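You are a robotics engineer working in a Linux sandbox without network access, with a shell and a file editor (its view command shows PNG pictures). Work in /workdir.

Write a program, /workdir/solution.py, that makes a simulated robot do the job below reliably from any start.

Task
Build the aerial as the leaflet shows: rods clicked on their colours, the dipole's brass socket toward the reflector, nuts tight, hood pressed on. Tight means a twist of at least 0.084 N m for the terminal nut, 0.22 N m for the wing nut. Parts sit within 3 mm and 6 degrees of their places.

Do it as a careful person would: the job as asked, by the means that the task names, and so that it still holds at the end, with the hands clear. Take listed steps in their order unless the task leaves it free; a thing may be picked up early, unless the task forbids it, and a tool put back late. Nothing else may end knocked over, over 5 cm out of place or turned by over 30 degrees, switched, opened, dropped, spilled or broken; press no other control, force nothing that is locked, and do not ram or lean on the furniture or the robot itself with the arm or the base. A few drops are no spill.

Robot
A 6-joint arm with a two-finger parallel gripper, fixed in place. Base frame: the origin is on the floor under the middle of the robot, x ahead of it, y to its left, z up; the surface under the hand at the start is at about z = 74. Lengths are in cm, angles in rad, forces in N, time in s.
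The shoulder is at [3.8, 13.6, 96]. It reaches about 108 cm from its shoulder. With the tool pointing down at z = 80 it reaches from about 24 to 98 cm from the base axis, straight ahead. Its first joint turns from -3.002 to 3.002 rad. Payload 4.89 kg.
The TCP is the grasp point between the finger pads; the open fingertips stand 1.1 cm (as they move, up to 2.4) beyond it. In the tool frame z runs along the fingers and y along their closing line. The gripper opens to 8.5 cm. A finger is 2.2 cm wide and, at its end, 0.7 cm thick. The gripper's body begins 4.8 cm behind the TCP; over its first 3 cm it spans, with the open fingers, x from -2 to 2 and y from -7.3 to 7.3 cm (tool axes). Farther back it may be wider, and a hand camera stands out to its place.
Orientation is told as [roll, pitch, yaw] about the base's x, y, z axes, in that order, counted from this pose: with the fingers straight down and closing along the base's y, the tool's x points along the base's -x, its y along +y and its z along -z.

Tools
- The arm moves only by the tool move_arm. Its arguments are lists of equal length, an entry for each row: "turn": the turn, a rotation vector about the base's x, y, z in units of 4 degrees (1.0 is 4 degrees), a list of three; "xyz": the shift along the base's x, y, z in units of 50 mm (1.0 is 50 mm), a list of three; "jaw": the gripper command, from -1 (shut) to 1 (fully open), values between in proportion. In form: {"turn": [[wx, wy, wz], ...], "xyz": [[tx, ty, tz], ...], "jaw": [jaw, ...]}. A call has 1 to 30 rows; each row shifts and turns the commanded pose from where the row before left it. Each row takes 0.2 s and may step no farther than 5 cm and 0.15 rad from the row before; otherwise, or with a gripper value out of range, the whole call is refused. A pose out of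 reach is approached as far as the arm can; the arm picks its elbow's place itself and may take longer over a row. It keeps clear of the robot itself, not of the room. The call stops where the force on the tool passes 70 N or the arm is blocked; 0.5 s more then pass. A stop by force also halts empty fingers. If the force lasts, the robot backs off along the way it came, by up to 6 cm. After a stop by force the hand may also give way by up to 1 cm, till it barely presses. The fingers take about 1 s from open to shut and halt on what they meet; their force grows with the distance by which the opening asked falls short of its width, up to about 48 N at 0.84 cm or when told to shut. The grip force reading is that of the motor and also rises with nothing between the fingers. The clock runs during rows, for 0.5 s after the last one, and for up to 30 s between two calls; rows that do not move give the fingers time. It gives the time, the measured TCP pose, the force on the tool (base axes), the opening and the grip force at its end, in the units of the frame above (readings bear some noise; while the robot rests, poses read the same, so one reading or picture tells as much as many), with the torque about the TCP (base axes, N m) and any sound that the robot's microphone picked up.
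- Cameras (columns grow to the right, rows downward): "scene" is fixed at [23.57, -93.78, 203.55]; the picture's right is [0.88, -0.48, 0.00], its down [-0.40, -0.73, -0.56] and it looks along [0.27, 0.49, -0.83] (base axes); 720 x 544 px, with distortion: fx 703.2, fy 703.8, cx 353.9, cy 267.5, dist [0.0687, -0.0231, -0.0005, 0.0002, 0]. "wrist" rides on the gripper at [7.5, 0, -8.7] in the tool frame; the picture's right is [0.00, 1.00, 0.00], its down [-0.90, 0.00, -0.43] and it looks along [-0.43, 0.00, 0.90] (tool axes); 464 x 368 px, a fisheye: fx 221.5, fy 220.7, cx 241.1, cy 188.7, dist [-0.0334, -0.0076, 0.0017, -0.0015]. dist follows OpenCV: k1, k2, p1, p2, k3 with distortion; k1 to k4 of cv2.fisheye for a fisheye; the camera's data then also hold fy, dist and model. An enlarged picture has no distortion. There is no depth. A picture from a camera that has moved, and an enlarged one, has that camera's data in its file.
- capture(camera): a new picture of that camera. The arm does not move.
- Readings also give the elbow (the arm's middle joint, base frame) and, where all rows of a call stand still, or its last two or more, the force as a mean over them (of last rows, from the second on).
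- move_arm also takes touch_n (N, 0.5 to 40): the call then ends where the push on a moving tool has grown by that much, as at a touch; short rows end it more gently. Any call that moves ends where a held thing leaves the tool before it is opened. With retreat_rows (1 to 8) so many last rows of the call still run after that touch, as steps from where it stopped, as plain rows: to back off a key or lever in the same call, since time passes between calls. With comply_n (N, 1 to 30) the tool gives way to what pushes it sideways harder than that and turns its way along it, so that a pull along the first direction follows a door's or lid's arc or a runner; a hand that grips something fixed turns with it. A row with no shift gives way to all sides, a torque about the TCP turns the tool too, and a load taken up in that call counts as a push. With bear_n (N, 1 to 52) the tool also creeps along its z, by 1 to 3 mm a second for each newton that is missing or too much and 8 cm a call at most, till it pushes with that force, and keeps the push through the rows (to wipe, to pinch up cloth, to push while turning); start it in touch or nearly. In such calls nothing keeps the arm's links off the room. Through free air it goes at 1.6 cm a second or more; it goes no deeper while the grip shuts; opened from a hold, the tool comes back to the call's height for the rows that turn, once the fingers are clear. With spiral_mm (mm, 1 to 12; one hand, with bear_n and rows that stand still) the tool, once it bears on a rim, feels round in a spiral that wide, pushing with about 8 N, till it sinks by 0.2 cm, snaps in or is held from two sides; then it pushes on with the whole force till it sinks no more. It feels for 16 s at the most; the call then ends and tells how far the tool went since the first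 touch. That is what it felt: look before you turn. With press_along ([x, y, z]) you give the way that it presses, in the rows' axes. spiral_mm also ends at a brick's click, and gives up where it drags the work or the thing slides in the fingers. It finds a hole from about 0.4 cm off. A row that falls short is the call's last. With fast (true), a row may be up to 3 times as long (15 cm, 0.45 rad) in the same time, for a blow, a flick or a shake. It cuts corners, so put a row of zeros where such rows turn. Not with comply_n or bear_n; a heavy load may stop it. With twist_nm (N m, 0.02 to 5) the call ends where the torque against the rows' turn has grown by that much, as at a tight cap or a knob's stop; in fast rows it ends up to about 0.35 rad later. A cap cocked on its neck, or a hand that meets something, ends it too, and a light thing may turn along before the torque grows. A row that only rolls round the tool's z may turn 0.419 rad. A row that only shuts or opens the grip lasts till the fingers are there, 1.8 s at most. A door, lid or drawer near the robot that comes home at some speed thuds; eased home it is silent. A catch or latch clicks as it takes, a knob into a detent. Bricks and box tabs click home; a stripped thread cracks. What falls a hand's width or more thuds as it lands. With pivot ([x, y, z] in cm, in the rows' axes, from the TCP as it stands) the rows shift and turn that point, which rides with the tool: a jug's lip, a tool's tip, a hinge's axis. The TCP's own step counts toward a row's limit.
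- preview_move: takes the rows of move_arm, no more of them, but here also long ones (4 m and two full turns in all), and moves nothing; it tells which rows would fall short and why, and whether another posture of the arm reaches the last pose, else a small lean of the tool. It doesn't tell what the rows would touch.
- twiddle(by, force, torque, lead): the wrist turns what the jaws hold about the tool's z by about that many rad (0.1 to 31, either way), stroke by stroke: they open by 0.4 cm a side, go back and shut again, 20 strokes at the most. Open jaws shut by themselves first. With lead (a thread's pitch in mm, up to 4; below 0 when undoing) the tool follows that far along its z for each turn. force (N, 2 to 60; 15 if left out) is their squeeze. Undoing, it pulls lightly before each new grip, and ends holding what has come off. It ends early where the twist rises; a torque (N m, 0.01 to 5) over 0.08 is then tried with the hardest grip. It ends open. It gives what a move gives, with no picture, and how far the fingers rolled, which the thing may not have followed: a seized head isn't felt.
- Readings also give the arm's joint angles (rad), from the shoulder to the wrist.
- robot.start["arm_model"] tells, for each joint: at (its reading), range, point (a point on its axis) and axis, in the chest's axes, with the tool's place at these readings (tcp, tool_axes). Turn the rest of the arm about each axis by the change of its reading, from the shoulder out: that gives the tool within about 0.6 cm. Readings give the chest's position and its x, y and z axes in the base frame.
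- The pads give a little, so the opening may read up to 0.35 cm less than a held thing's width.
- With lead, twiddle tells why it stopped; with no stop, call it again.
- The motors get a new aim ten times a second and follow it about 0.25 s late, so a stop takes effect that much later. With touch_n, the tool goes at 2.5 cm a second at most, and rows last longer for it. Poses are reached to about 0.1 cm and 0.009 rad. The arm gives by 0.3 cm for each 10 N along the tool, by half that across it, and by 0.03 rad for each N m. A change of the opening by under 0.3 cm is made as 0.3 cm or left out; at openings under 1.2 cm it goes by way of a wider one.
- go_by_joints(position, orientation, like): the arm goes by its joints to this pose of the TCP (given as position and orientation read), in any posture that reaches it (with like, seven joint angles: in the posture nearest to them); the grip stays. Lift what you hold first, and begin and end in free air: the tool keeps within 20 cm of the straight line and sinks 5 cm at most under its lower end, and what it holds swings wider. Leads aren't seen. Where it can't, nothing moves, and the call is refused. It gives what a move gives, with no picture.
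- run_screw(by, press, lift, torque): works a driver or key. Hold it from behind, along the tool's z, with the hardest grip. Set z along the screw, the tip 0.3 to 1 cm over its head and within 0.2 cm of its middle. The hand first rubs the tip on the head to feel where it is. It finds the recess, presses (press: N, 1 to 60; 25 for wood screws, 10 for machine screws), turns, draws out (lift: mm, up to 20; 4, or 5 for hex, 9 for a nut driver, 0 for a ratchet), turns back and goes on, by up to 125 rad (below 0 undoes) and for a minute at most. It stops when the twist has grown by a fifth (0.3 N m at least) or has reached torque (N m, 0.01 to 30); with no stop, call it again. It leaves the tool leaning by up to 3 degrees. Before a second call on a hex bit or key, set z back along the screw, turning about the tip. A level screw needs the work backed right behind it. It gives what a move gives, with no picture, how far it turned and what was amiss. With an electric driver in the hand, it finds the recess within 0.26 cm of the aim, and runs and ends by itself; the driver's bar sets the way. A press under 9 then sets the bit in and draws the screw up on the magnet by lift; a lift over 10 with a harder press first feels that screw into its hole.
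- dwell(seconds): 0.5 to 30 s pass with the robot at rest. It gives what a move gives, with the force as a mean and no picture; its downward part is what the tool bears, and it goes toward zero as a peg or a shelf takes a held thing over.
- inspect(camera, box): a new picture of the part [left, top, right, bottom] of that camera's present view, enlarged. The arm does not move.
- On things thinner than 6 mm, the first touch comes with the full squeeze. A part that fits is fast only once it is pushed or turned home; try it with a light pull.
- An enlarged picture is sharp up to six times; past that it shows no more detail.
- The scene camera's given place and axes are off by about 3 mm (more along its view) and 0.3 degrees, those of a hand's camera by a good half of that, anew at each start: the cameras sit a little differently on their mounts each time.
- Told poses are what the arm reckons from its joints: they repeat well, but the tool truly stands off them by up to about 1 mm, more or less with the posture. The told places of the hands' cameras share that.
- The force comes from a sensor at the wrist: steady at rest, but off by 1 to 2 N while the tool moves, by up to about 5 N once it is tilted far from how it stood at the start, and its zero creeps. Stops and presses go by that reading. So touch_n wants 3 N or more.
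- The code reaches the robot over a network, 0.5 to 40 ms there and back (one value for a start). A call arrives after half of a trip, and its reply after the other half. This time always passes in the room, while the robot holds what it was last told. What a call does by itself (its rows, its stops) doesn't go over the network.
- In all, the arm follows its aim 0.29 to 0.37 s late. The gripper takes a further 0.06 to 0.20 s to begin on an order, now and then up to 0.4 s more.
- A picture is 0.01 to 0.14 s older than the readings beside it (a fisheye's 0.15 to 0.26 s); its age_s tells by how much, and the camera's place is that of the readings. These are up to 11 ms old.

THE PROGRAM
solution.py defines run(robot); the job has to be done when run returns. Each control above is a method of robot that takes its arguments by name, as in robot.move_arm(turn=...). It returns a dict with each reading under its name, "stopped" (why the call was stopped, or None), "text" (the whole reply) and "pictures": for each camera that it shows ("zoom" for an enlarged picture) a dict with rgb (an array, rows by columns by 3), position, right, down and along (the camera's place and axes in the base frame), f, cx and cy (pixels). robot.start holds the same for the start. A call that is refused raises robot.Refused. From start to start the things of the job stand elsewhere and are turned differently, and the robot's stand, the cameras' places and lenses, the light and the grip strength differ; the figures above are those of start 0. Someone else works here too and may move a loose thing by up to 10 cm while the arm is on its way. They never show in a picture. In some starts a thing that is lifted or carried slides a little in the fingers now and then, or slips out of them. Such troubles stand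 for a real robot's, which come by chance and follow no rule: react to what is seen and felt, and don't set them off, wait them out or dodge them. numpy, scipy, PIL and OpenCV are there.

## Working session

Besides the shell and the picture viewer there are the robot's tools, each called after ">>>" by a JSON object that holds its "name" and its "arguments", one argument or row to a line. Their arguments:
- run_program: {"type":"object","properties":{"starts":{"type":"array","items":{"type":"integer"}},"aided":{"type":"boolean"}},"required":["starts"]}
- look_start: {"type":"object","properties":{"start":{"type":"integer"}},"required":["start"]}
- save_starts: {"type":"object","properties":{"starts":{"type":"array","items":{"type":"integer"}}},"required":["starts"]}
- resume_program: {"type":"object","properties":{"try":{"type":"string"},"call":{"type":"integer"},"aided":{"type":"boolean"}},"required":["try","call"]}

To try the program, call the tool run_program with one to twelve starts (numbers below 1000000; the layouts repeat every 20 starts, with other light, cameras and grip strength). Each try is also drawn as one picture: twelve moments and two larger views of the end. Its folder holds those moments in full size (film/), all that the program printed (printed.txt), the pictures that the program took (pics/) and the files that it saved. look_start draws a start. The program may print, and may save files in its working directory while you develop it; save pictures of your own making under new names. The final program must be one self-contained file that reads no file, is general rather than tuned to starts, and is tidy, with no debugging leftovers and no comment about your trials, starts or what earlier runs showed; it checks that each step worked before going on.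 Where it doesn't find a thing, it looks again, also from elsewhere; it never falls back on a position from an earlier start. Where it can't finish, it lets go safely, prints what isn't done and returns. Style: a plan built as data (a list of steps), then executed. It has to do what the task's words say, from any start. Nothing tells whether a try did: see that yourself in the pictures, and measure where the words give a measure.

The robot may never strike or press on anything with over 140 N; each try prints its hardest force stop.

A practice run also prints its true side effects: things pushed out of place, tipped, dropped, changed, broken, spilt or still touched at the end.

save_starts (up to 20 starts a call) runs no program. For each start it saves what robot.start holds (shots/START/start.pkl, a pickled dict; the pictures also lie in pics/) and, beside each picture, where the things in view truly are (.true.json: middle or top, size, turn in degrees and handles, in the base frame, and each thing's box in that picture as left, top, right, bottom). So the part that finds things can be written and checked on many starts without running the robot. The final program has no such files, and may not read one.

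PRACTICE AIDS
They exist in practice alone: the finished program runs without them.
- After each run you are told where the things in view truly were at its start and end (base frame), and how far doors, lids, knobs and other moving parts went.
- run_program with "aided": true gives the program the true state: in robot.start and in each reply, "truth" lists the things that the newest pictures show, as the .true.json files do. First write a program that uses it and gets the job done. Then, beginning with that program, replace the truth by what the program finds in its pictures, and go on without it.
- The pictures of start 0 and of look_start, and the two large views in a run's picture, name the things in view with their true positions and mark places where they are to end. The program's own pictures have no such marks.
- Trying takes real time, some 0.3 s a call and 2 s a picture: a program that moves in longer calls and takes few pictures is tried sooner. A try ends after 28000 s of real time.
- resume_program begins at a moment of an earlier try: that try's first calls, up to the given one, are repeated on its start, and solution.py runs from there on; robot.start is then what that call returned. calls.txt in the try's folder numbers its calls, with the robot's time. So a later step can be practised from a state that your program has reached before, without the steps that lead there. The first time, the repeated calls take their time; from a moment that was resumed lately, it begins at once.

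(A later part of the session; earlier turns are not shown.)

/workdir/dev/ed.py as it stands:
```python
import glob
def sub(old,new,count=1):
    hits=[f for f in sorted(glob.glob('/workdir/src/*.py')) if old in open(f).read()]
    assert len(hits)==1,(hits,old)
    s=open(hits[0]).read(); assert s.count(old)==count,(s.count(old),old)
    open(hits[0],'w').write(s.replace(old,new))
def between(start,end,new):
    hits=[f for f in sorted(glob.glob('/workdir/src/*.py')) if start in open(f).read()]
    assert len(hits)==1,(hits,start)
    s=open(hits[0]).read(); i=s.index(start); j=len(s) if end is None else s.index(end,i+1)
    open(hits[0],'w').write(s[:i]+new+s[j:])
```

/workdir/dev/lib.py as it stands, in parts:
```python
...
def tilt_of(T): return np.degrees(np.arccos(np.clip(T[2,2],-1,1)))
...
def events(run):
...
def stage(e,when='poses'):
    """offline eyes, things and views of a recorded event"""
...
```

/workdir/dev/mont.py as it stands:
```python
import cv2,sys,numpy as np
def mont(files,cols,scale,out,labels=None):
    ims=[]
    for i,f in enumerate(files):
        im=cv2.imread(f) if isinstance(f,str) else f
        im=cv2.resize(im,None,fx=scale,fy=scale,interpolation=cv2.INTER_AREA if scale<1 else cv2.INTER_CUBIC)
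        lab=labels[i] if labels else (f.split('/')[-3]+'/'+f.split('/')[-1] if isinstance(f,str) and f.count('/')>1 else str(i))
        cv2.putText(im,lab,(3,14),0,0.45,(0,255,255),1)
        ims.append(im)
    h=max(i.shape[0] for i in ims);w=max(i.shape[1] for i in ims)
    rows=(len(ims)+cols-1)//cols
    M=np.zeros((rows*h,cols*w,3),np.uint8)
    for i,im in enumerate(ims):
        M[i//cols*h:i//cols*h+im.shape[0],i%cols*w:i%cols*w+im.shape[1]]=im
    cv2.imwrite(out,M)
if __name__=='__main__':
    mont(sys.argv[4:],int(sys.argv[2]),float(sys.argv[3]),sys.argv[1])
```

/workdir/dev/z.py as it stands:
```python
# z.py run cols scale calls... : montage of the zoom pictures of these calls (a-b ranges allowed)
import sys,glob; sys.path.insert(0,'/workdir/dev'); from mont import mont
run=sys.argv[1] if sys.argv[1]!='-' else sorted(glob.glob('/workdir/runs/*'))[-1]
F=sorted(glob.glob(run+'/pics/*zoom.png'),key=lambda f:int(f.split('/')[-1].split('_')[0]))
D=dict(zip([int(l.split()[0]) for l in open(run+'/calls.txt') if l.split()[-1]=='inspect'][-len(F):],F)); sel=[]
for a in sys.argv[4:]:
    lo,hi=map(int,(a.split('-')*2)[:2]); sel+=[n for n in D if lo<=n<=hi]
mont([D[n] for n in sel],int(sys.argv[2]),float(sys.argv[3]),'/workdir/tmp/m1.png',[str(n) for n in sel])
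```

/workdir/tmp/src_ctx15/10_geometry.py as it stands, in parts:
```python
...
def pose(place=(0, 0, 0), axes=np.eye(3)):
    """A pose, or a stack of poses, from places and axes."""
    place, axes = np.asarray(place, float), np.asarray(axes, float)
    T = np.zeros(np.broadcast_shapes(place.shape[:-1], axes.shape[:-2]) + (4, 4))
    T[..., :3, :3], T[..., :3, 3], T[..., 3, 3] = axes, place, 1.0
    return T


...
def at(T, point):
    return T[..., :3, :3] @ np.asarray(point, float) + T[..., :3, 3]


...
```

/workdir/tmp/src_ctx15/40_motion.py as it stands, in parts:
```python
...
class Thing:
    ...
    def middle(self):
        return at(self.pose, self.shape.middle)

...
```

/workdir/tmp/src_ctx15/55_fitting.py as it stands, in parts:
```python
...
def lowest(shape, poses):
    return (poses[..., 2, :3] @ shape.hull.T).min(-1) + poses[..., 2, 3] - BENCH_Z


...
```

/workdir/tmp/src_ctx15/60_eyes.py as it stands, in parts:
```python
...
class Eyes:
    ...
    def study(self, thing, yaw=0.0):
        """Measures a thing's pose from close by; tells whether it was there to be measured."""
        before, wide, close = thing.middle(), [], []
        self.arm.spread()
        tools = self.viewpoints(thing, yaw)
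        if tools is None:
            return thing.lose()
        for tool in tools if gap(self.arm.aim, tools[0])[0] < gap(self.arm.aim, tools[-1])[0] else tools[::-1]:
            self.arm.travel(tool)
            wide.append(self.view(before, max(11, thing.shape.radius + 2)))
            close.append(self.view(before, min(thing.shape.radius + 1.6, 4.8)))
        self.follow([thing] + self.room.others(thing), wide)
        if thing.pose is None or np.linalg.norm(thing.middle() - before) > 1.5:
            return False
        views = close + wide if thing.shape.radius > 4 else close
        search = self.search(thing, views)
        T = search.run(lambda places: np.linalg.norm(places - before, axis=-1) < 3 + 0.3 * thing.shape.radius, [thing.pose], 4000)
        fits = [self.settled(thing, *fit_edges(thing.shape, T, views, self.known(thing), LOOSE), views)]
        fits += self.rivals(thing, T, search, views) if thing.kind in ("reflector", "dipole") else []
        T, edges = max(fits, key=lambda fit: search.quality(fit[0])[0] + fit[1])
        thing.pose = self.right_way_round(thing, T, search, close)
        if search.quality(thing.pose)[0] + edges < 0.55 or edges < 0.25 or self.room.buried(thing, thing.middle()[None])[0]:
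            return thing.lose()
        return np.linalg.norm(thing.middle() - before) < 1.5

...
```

View /workdir/tmp/m1.png

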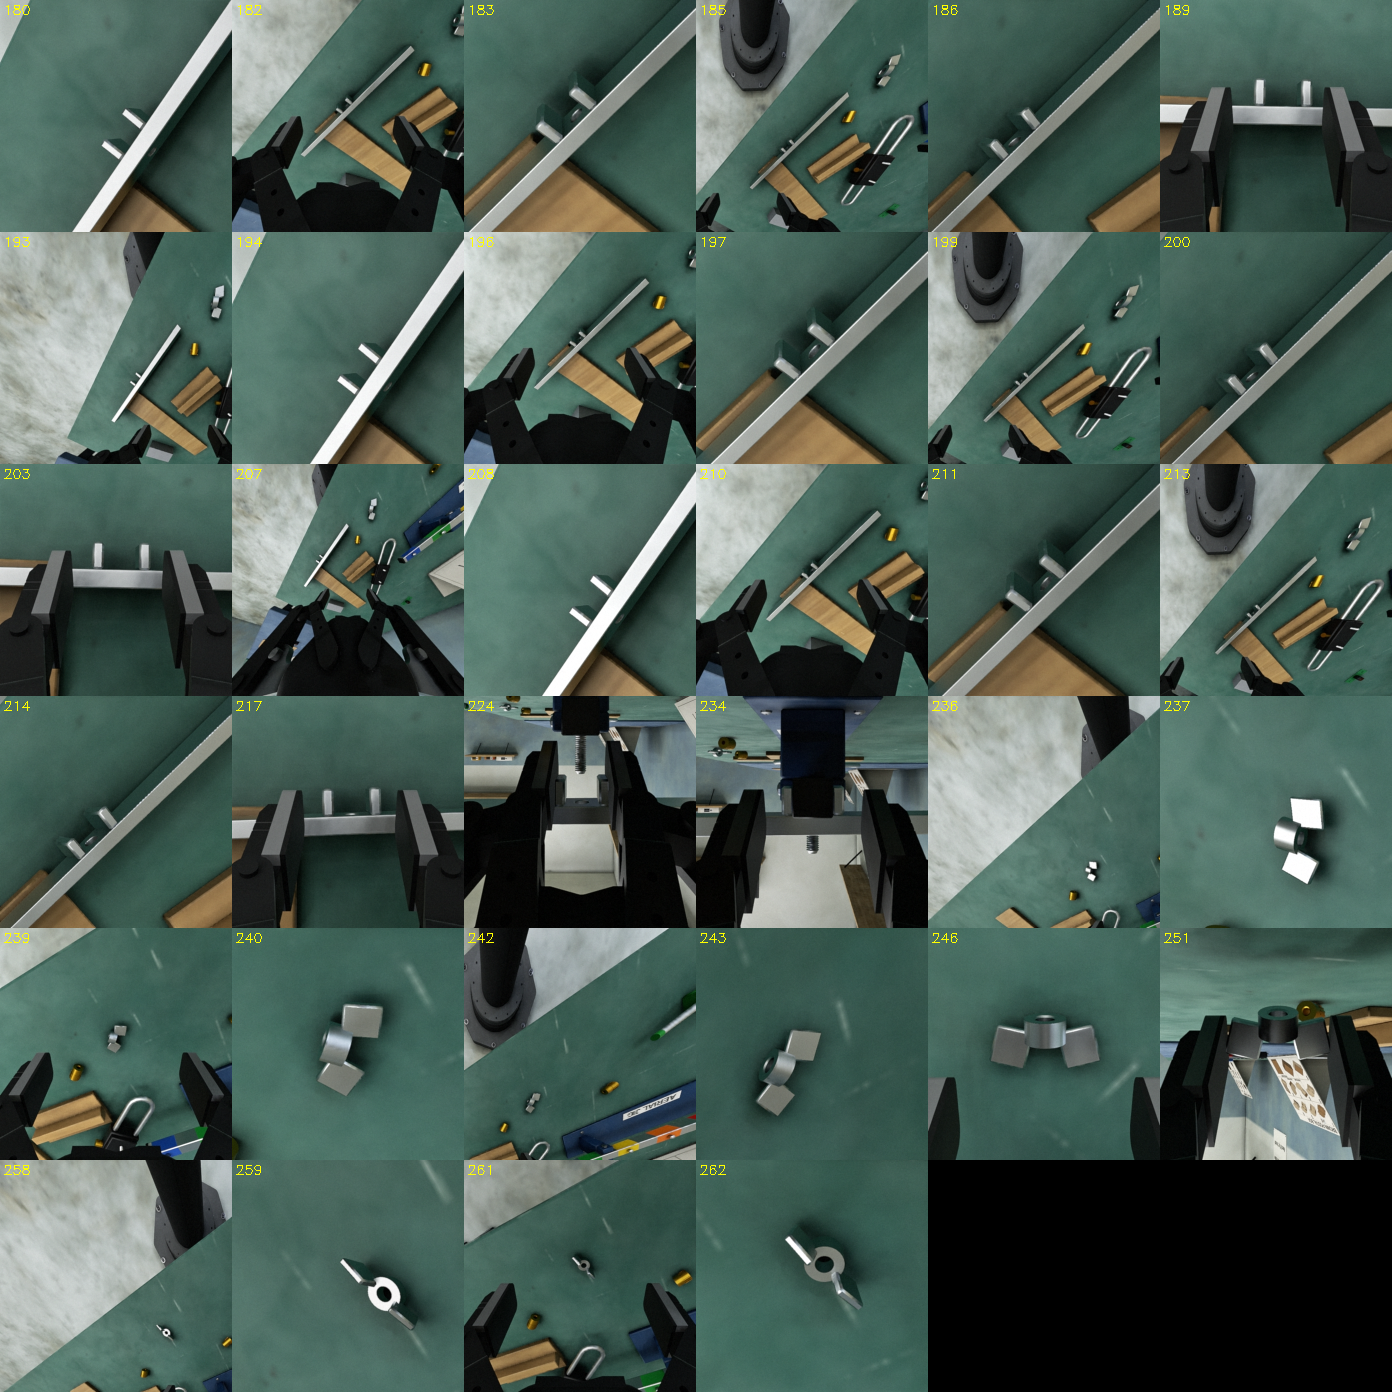

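```bash
cd /workdir && timeout 100 python3 dev/z.py runs/094_start202 5 0.6 274-296 && cp tmp/m1.png tmp/m2.png && awk '$1>=870 && $1<=1240' runs/094_start201/log.txt | cut -c1-190 | grep -v "in_hand\|gripped" | head -70; timeout 100 python3 dev/z.py runs/094_start201 8 0.4 903-1020
```

```text
 872 study hood True [66.2 -17.3 75.9] tilt 12 lift 0.00 
 872 pick hood w4.20 lean 12/0 hold [-0.00 -0.00 2.12] out [0.0 0.0 3.0] to [36.2 36.1 81.6] tilt 0
 878 DROPPING hood near [57 19 89] lean 5
 879     move_arm {} 22 p [36.20 36.08 88.89] F [0.1 0.9 0.0] M [-0.10 0.02 -0.02] op 3.83  heard: thud
 880 SETBACK the hood slipped out of the fingers op [4.21, 4.21, 3.83, 3.83]
 901 identify missing []
 910 study hood True [59.4 12.5 76.2] tilt 23 lift 0.00 
 919 study red rod True [32.4 52.3 75.0] tilt 89 lift 0.00 
 919 pick red rod w0.60 lean 5/5 hold [-5.72 -0.90 2.37] out [0.0 -0.0 3.0] to [32.4 52.0 75.0] tilt 89
 929     move_arm {'touch_n': 4} 23 p [67.18 24.42 81.01] F [-1.0 1.6 -0.8] M [-0.18 -0.12 -0.07] op 0.81  
 930     move_arm {'touch_n': 4} 30 p [58.54 26.23 81.01] F [-0.6 0.7 -1.4] M [0.01 -0.07 -0.04] op 0.81  
 931     move_arm {'touch_n': 4} 5 p [57.09 26.53 81.06] F [-0.3 1.6 -0.7] M [-0.14 -0.03 -0.03] op 0.81  
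 936     move_arm {'touch_n': 3} 21 p [70.59 24.78 76.85] F [0.6 0.9 0.1] M [-0.08 0.06 0.01] op 0.81 stopped in row 18: touch 
 947 study hood False [51.7 13.0 75.6] tilt 1 lift 0.04 
 956 study hood True [51.3 12.9 76.1] tilt 89 lift 0.00 
 956 pick hood w2.90 lean 0/0 hold [0.00 0.00 2.26] out [0.0 0.0 3.0] to [76.9 -19.6 76.1] tilt 89
 966     move_arm {'touch_n': 3} 8 p [75.63 -19.16 78.34] F [-0.6 1.0 0.4] M [-0.13 -0.10 0.00] op 2.83 stopped in row 8: touch 
 978 study hood True [75.6 -19.2 76.1] tilt 22 lift 0.00 
 978 pick hood w4.20 lean 22/0 hold [-0.00 -0.00 2.12] out [0.0 -0.0 3.0] to [36.2 36.1 81.6] tilt 0
 988   brought hood [-0.05 -0.01 -0.01]
 991   still_there hood False
 991 SETBACK the hood does not stay in its seat op [3.83, 4.91, 4.91, None]
1000 study hood False
1021 identify missing []
1031 study hood True [75.5 -19.0 76.1] tilt 21 lift 0.00 
1031 pick hood w4.20 lean 21/0 hold [-0.00 -0.00 2.12] out [0.0 -0.0 3.0] to [36.2 36.1 81.6] tilt 0
1041   brought hood [-0.00 -0.03 0.06]
1044   still_there hood False
1044 SETBACK the hood does not stay in its seat op [3.83, 4.91, 4.91, None]
1053 study hood False
1074 identify missing []
1084 study hood True [75.3 -19.1 76.1] tilt 21 lift 0.00 
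1084 pick hood w4.20 lean 21/0 hold [0.00 0.00 2.12] out [-0.0 0.0 3.0] to [36.2 36.1 81.6] tilt 0
1094   brought hood [0.00 -0.01 -0.02]
1097   still_there hood False
1097 SETBACK the hood does not stay in its seat op [3.81, 4.91, 4.91, None]
1106 study hood False
1127 identify missing []
1137 study hood True [75.1 -19.1 76.2] tilt 21 lift 0.00 
1137 pick hood w4.20 lean 21/0 hold [0.00 0.00 2.12] out [0.0 0.0 3.0] to [36.2 36.1 81.6] tilt 0
1147   brought hood [-0.01 -0.03 -0.02]
1150   still_there hood False
1150 SETBACK the hood does not stay in its seat op [3.81, 4.91, 4.91, None]
1159 study hood False
1180 identify missing []
1190 study hood True [75.0 -19.1 76.1] tilt 21 lift 0.00 
1190 pick hood w4.20 lean 21/0 hold [-0.00 -0.00 2.12] out [0.0 0.0 3.0] to [36.2 36.1 81.6] tilt 0
1197 SETBACK the fingers did not close on the hood as they should op [5.21, 3.81, 5.21, 5.21]
1206 study hood True [74.9 -19.0 76.1] tilt 89 lift -0.00 
1206 pick hood w7.40 lean 39/49 hold [-0.49 0.00 1.36] out [0.0 -0.0 3.0] to [75.5 -19.2 74.0] tilt 0
1216     move_arm {'touch_n': 3} 8 p [75.46 -18.37 76.87] F [0.4 -0.1 -0.1] M [0.04 0.04 -0.04] op 7.4  
1227 study hood True [75.5 -19.1 75.4] tilt 0 lift -0.00 
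1227 pick hood w4.20 lean 0/0 hold [0.00 0.00 2.12] out [-0.0 -0.0 3.0] to [36.2 36.1 81.6] tilt 0
1237     move_arm {'touch_n': 5} 14 p [36.30 36.25 85.31] F [-1.0 1.4 0.7] M [-0.19 -0.15 0.01] op 4.21 stopped in row 14: touch 
1238   brought hood [0.02 -0.05 0.14]
```

View /workdir/tmp/m2.png

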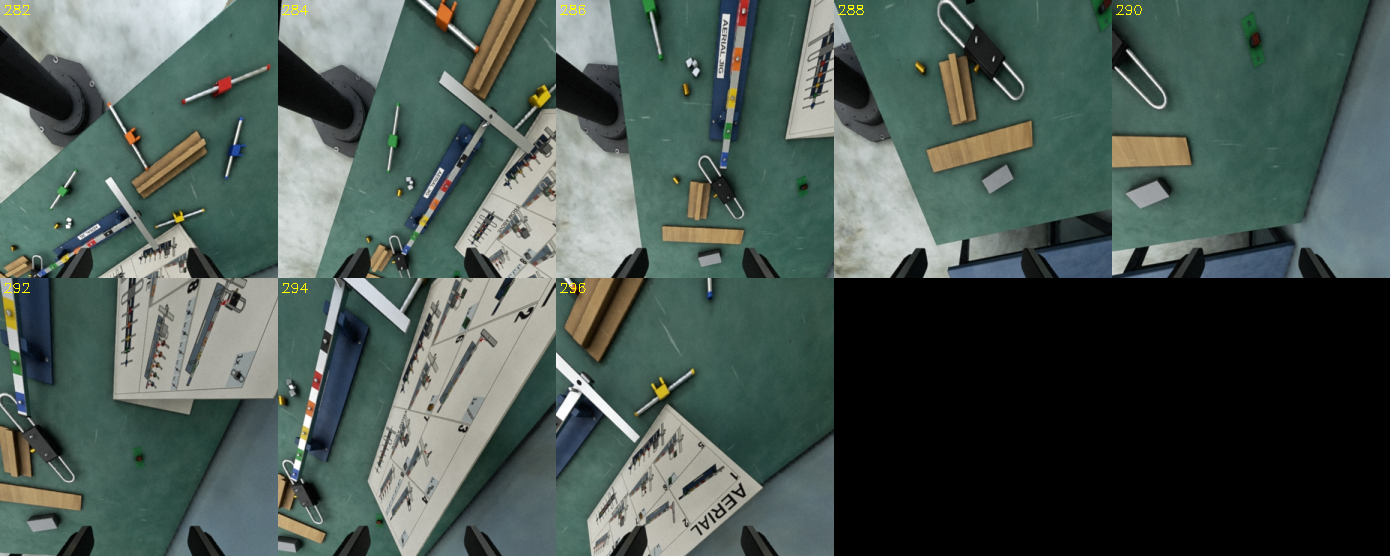

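View /workdir/tmp/m1.png

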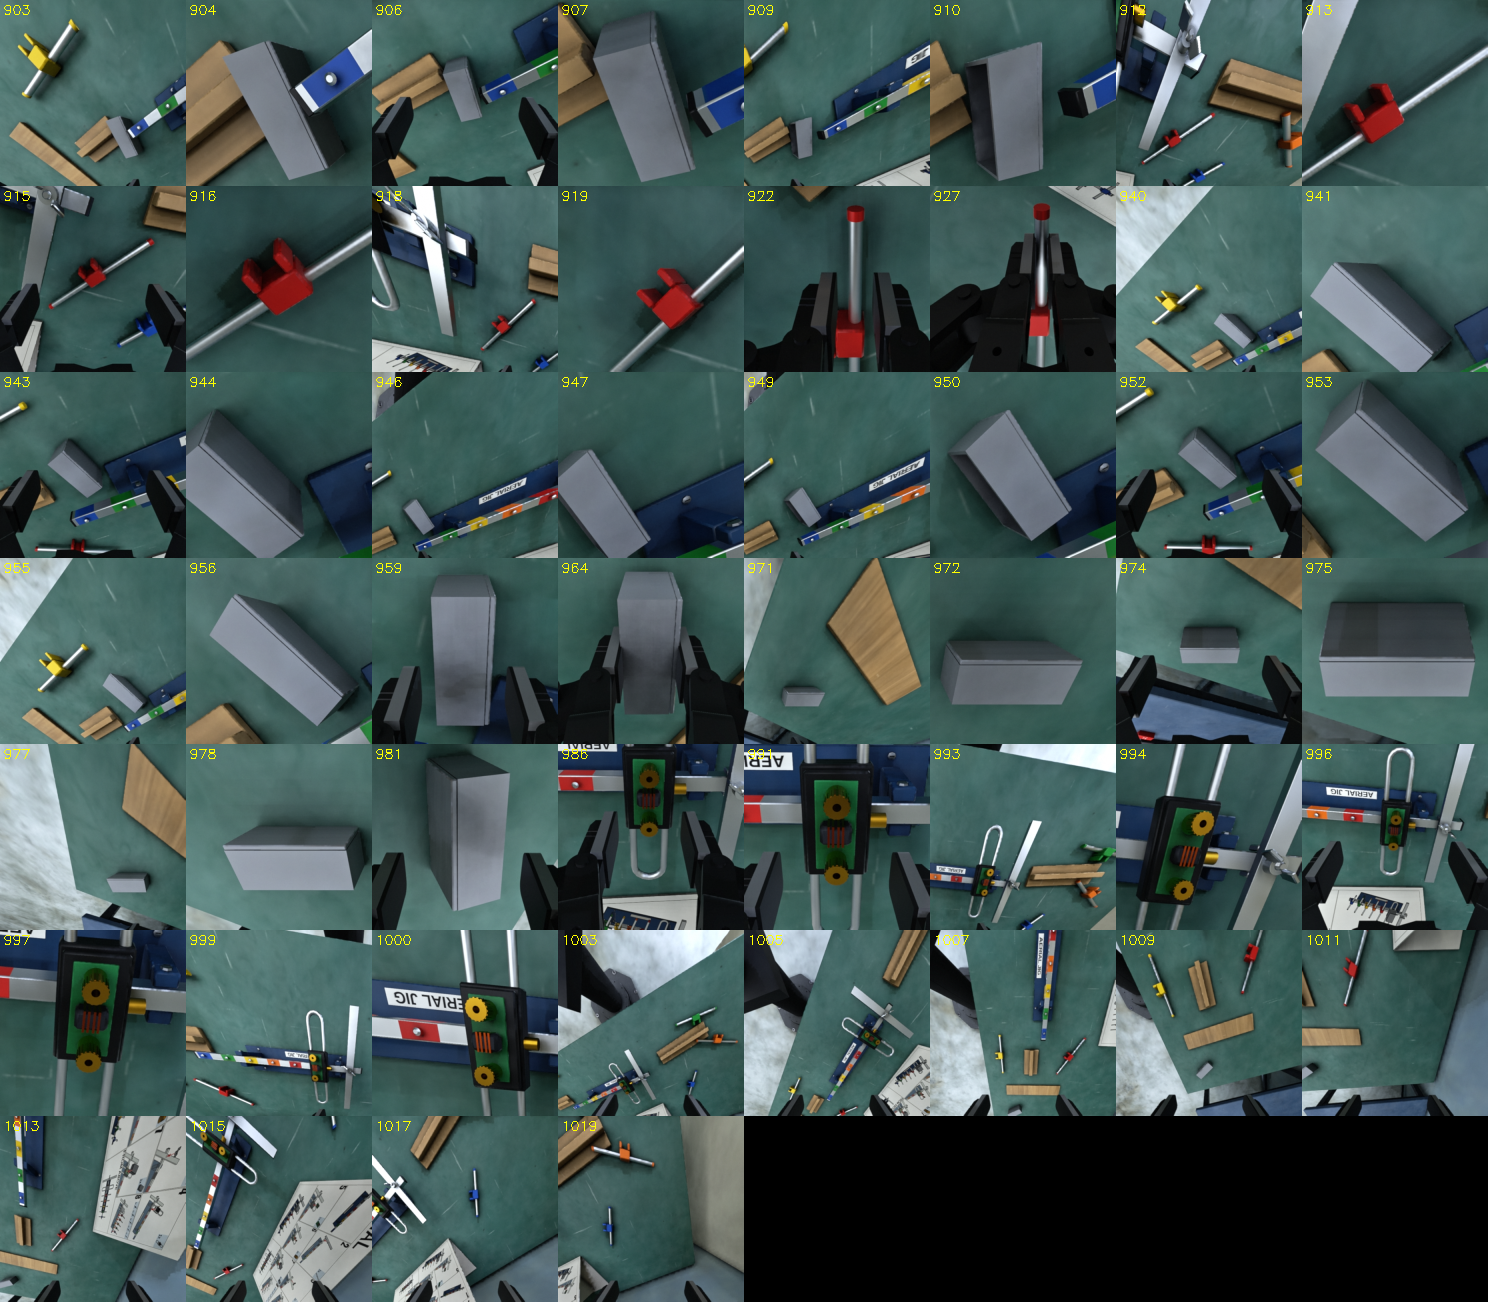

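```bash
cd /workdir && awk '$1>=195 && $1<=415' runs/094_start200/log.txt | cut -c1-170 | grep -v "in_hand\|move_arm" | head -60; timeout 100 python3 dev/z.py runs/094_start200 9 0.36 296-392
```

```text
 199   gripped 3.72
 199 DROPPING wing nut near [52 -34 81] lean 33
 201 SETBACK the wing nut slipped out of the fingers op [3.72, 3.72, 2.85, 2.85]
 228 identify missing []
 237 study wing nut True [61.3 -41.9 74.7] tilt 89 lift 0.00 
 247 study red rod True [73.0 49.1 75.0] tilt 89 lift 0.01 
 247 pick red rod w0.60 lean 4/4 hold [-5.72 -0.90 2.37] out [0.0 -0.0 3.0] to [73.0 48.8 75.0] tilt 89
 253   gripped 0.8
 263 DROPPING red rod near [54 -61 81] lean 13
 265 SETBACK the red rod slipped out of the fingers op [0.8, 0.8, 0.0, 0.0]
 274 study wing nut False [56.8 -42.1 74.7] tilt 90 lift 0.00 
 283 study wing nut True [56.8 -42.1 74.7] tilt 89 lift -0.01 
 283 pick wing nut w3.50 lean 6/6 hold [0.00 0.10 2.08] out [-0.0 0.0 3.0] to [57.4 -41.6 74.7] tilt 89
 289   gripped 1.71
 303 study wing nut True [51.8 -34.8 74.7] tilt 90 lift 0.00 
 303 pick wing nut w1.66 lean 16/18 hold [-0.18 -0.00 2.33] out [-0.0 0.0 3.0] to [51.3 -34.4 74.9] tilt 108
 310 SETBACK the fingers did not close on the wing nut as they should op [2.58, 0.84, 2.62, 2.62]
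 319 study wing nut True [50.8 -34.6 74.7] tilt 89 lift -0.00 
 319 pick wing nut w1.66 lean 16/18 hold [-0.18 -0.00 2.33] out [-0.0 0.0 3.0] to [51.3 -34.4 74.9] tilt 108
 326 SETBACK the fingers did not close on the wing nut as they should op [2.7, 0.8, 2.62, 2.62]
 335 study wing nut True [50.4 -34.7 74.7] tilt 89 lift 0.00 
 335 pick wing nut w1.66 lean 16/18 hold [-0.18 -0.00 2.33] out [0.0 0.0 3.0] to [51.3 -34.4 74.9] tilt 108
 342 SETBACK the fingers did not close on the wing nut as they should op [2.7, 0.8, 2.62, 2.62]
 351 study wing nut True [50.1 -34.7 74.7] tilt 89 lift -0.00 
 351 pick wing nut w1.66 lean 16/18 hold [-0.18 -0.00 2.33] out [0.0 0.0 3.0] to [51.3 -34.4 74.9] tilt 108
 358 SETBACK the fingers did not close on the wing nut as they should op [2.7, 0.8, 2.7, 2.7]
 367 study wing nut True [49.8 -34.9 74.7] tilt 89 lift -0.00 
 367 pick wing nut w1.66 lean 16/18 hold [-0.18 -0.00 2.33] out [-0.0 0.0 3.0] to [51.3 -34.4 74.9] tilt 108
 374 SETBACK the fingers did not close on the wing nut as they should op [2.58, 0.84, 2.62, 2.62]
 383 study wing nut True [49.2 -35.1 74.6] tilt 120 lift -0.00 
 383 pick wing nut w3.70 lean 55/36 hold [-0.45 -0.00 2.18] out [0.0 0.0 3.0] to [51.6 -34.7 74.3] tilt 28
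 389   gripped 3.72
 404 study wing nut True [51.3 -34.5 74.8] tilt 0 lift 0.00 
 404 pick wing nut w3.70 lean 0/0 hold [0.00 0.00 2.10] out [0.0 -0.0 3.0] to [66.3 12.8 80.8] tilt 0
 410   gripped 3.69
 415   brought wing nut [0.03 0.02 0.63]
```

View /workdir/tmp/m1.png

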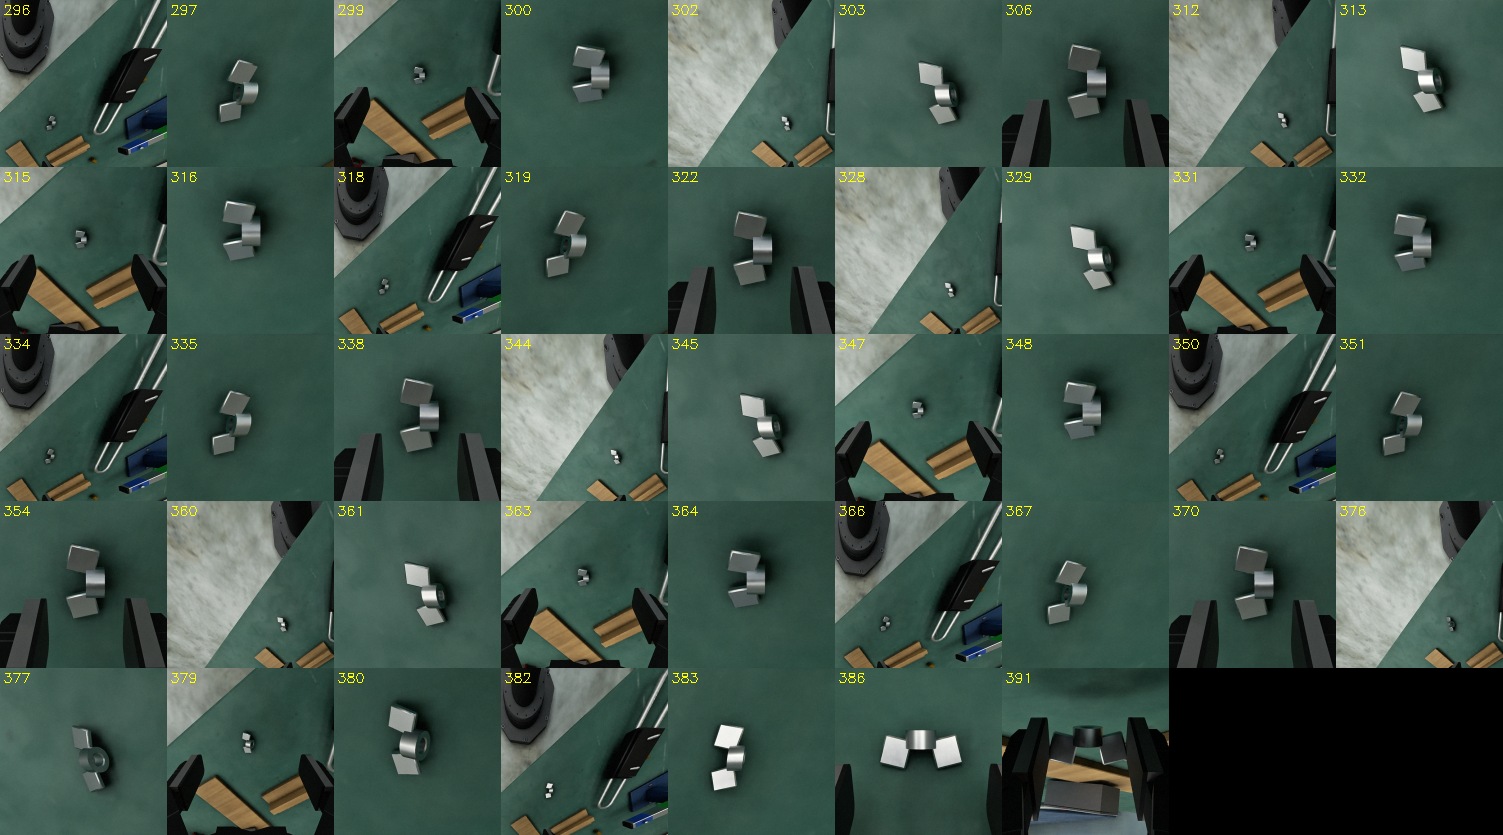

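```bash
cd /workdir && cat > tmp/e1.py <<'P'
exec(open('/workdir/dev/ed.py').read())
sub('''if thing.kind in ("reflector", "dipole") else []''','''if thing.kind in ("reflector", "dipole", "hood") else []''')
P
python3 tmp/e1.py && cat > dev/t94.py <<'P'
# offline replay of all recorded studies of one kind: t94.py name part parts [run prefix]
exec(open('/workdir/dev/lib.py').read())
np.set_printoptions(precision=2,suppress=True,linewidth=200)
class A:
    aim=np.eye(4)
    def spread(s): pass
    def travel(s,T): pass
runs=sorted(os.path.dirname(f) for p in (sys.argv[4:] or ['']) for f in glob.glob('runs/%s*/events.pkl'%p))
EV=[]
for run in runs:
    try: EV+=[e for e in events(run) if e['what']=='study' and e['name']==sys.argv[1] and e['after'][e['name']] is not None and len(e['files'])==6 and None not in e['files']]
    except Exception as x: continue
for e in EV[int(sys.argv[2])::int(sys.argv[3])]:
    E,TH,V=stage(e,'poses'); t=TH[e['name']]; it=iter(V); E.arm=A(); E.viewpoints=lambda *a:np.array([np.eye(4)]*3); E.view=lambda *a:next(it)
    t0=time.time(); r=E.study(t); W=e['after'][t.name]
    if t.pose is None: print('LOST',e['run'][5:],e['n'],flush=True); continue
    d=np.linalg.norm(t.middle()-at(W,t.shape.middle)); da=np.degrees(np.arccos(np.clip(W[:3,2]@t.pose[:3,2],-1,1)))
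    print('DIFF' if d>.15 or da>4 else 'same',e['run'][5:],e['n'],e['result'],r,'tilt %d -> %d'%(tilt_of(W),tilt_of(t.pose)),'moved %.2f %d deg lift %.2f'%(d,da,lowest(t.shape,t.pose)),'%.1fs'%(time.time()-t0),flush=True)
P
(timeout 560 python3 dev/t94.py hood 0 2 05 07 08 09 > tmp/t92a.txt 2>&1 & timeout 560 python3 dev/t94.py hood 1 2 05 07 08 09 > tmp/t92b.txt 2>&1; wait); cat tmp/t92a.txt tmp/t92b.txt | wc -l; cat tmp/t92a.txt tmp/t92b.txt | grep -v ^same | sort; grep -h ^same tmp/t92a.txt | head -3
```

```text
66
DIFF 094_start201 1024 True True tilt 21 -> 90 moved 0.12 68 deg lift -0.00 1.7s
DIFF 094_start201 1077 True True tilt 21 -> 90 moved 0.04 68 deg lift -0.00 1.8s
DIFF 094_start201 1130 True True tilt 21 -> 90 moved 0.10 68 deg lift -0.00 1.8s
DIFF 094_start201 1183 True True tilt 21 -> 90 moved 0.12 68 deg lift -0.00 1.7s
DIFF 094_start201 903 True True tilt 23 -> 89 moved 0.14 66 deg lift -0.00 2.0s
DIFF 094_start201 971 True True tilt 22 -> 90 moved 0.09 67 deg lift 0.00 1.7s
same 050_start101 789 True True tilt 11 -> 11 moved 0.00 0 deg lift 0.00 2.9s
same 050_start101 848 True True tilt 0 -> 0 moved 0.00 0 deg lift -0.01 1.6s
same 050_start102 756 True True tilt 0 -> 0 moved 0.00 0 deg lift -0.01 1.8s
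```

```bash
cd /workdir && ls src && wc -l src/*.py && cat dev/final.sh
```

```text
10_geometry.py
20_shapes.py
30_arm.py
40_motion.py
50_pictures.py
55_fitting.py
60_eyes.py
65_planning.py
70_handling.py
80_building.py
90_plan.py
    96 src/10_geometry.py
   226 src/20_shapes.py
   138 src/30_arm.py
   271 src/40_motion.py
   175 src/50_pictures.py
   284 src/55_fitting.py
   332 src/60_eyes.py
   413 src/65_planning.py
   154 src/70_handling.py
   194 src/80_building.py
    39 src/90_plan.py
  2322 total
#!/bin/bash
# builds the clean solution.py, with two blank lines between the sections
cd /workdir; python3 - <<'P'
import glob
open('solution.py','w').write('\n\n\n'.join(open(f).read().strip('\n') for f in sorted(glob.glob('src/*.py')))+'\n')
P
python3 -m py_compile solution.py; wc -l solution.py; awk '{ if (length($0)>m) m=length($0) } END { print "longest line", m }' solution.py; md5sum solution.py
```

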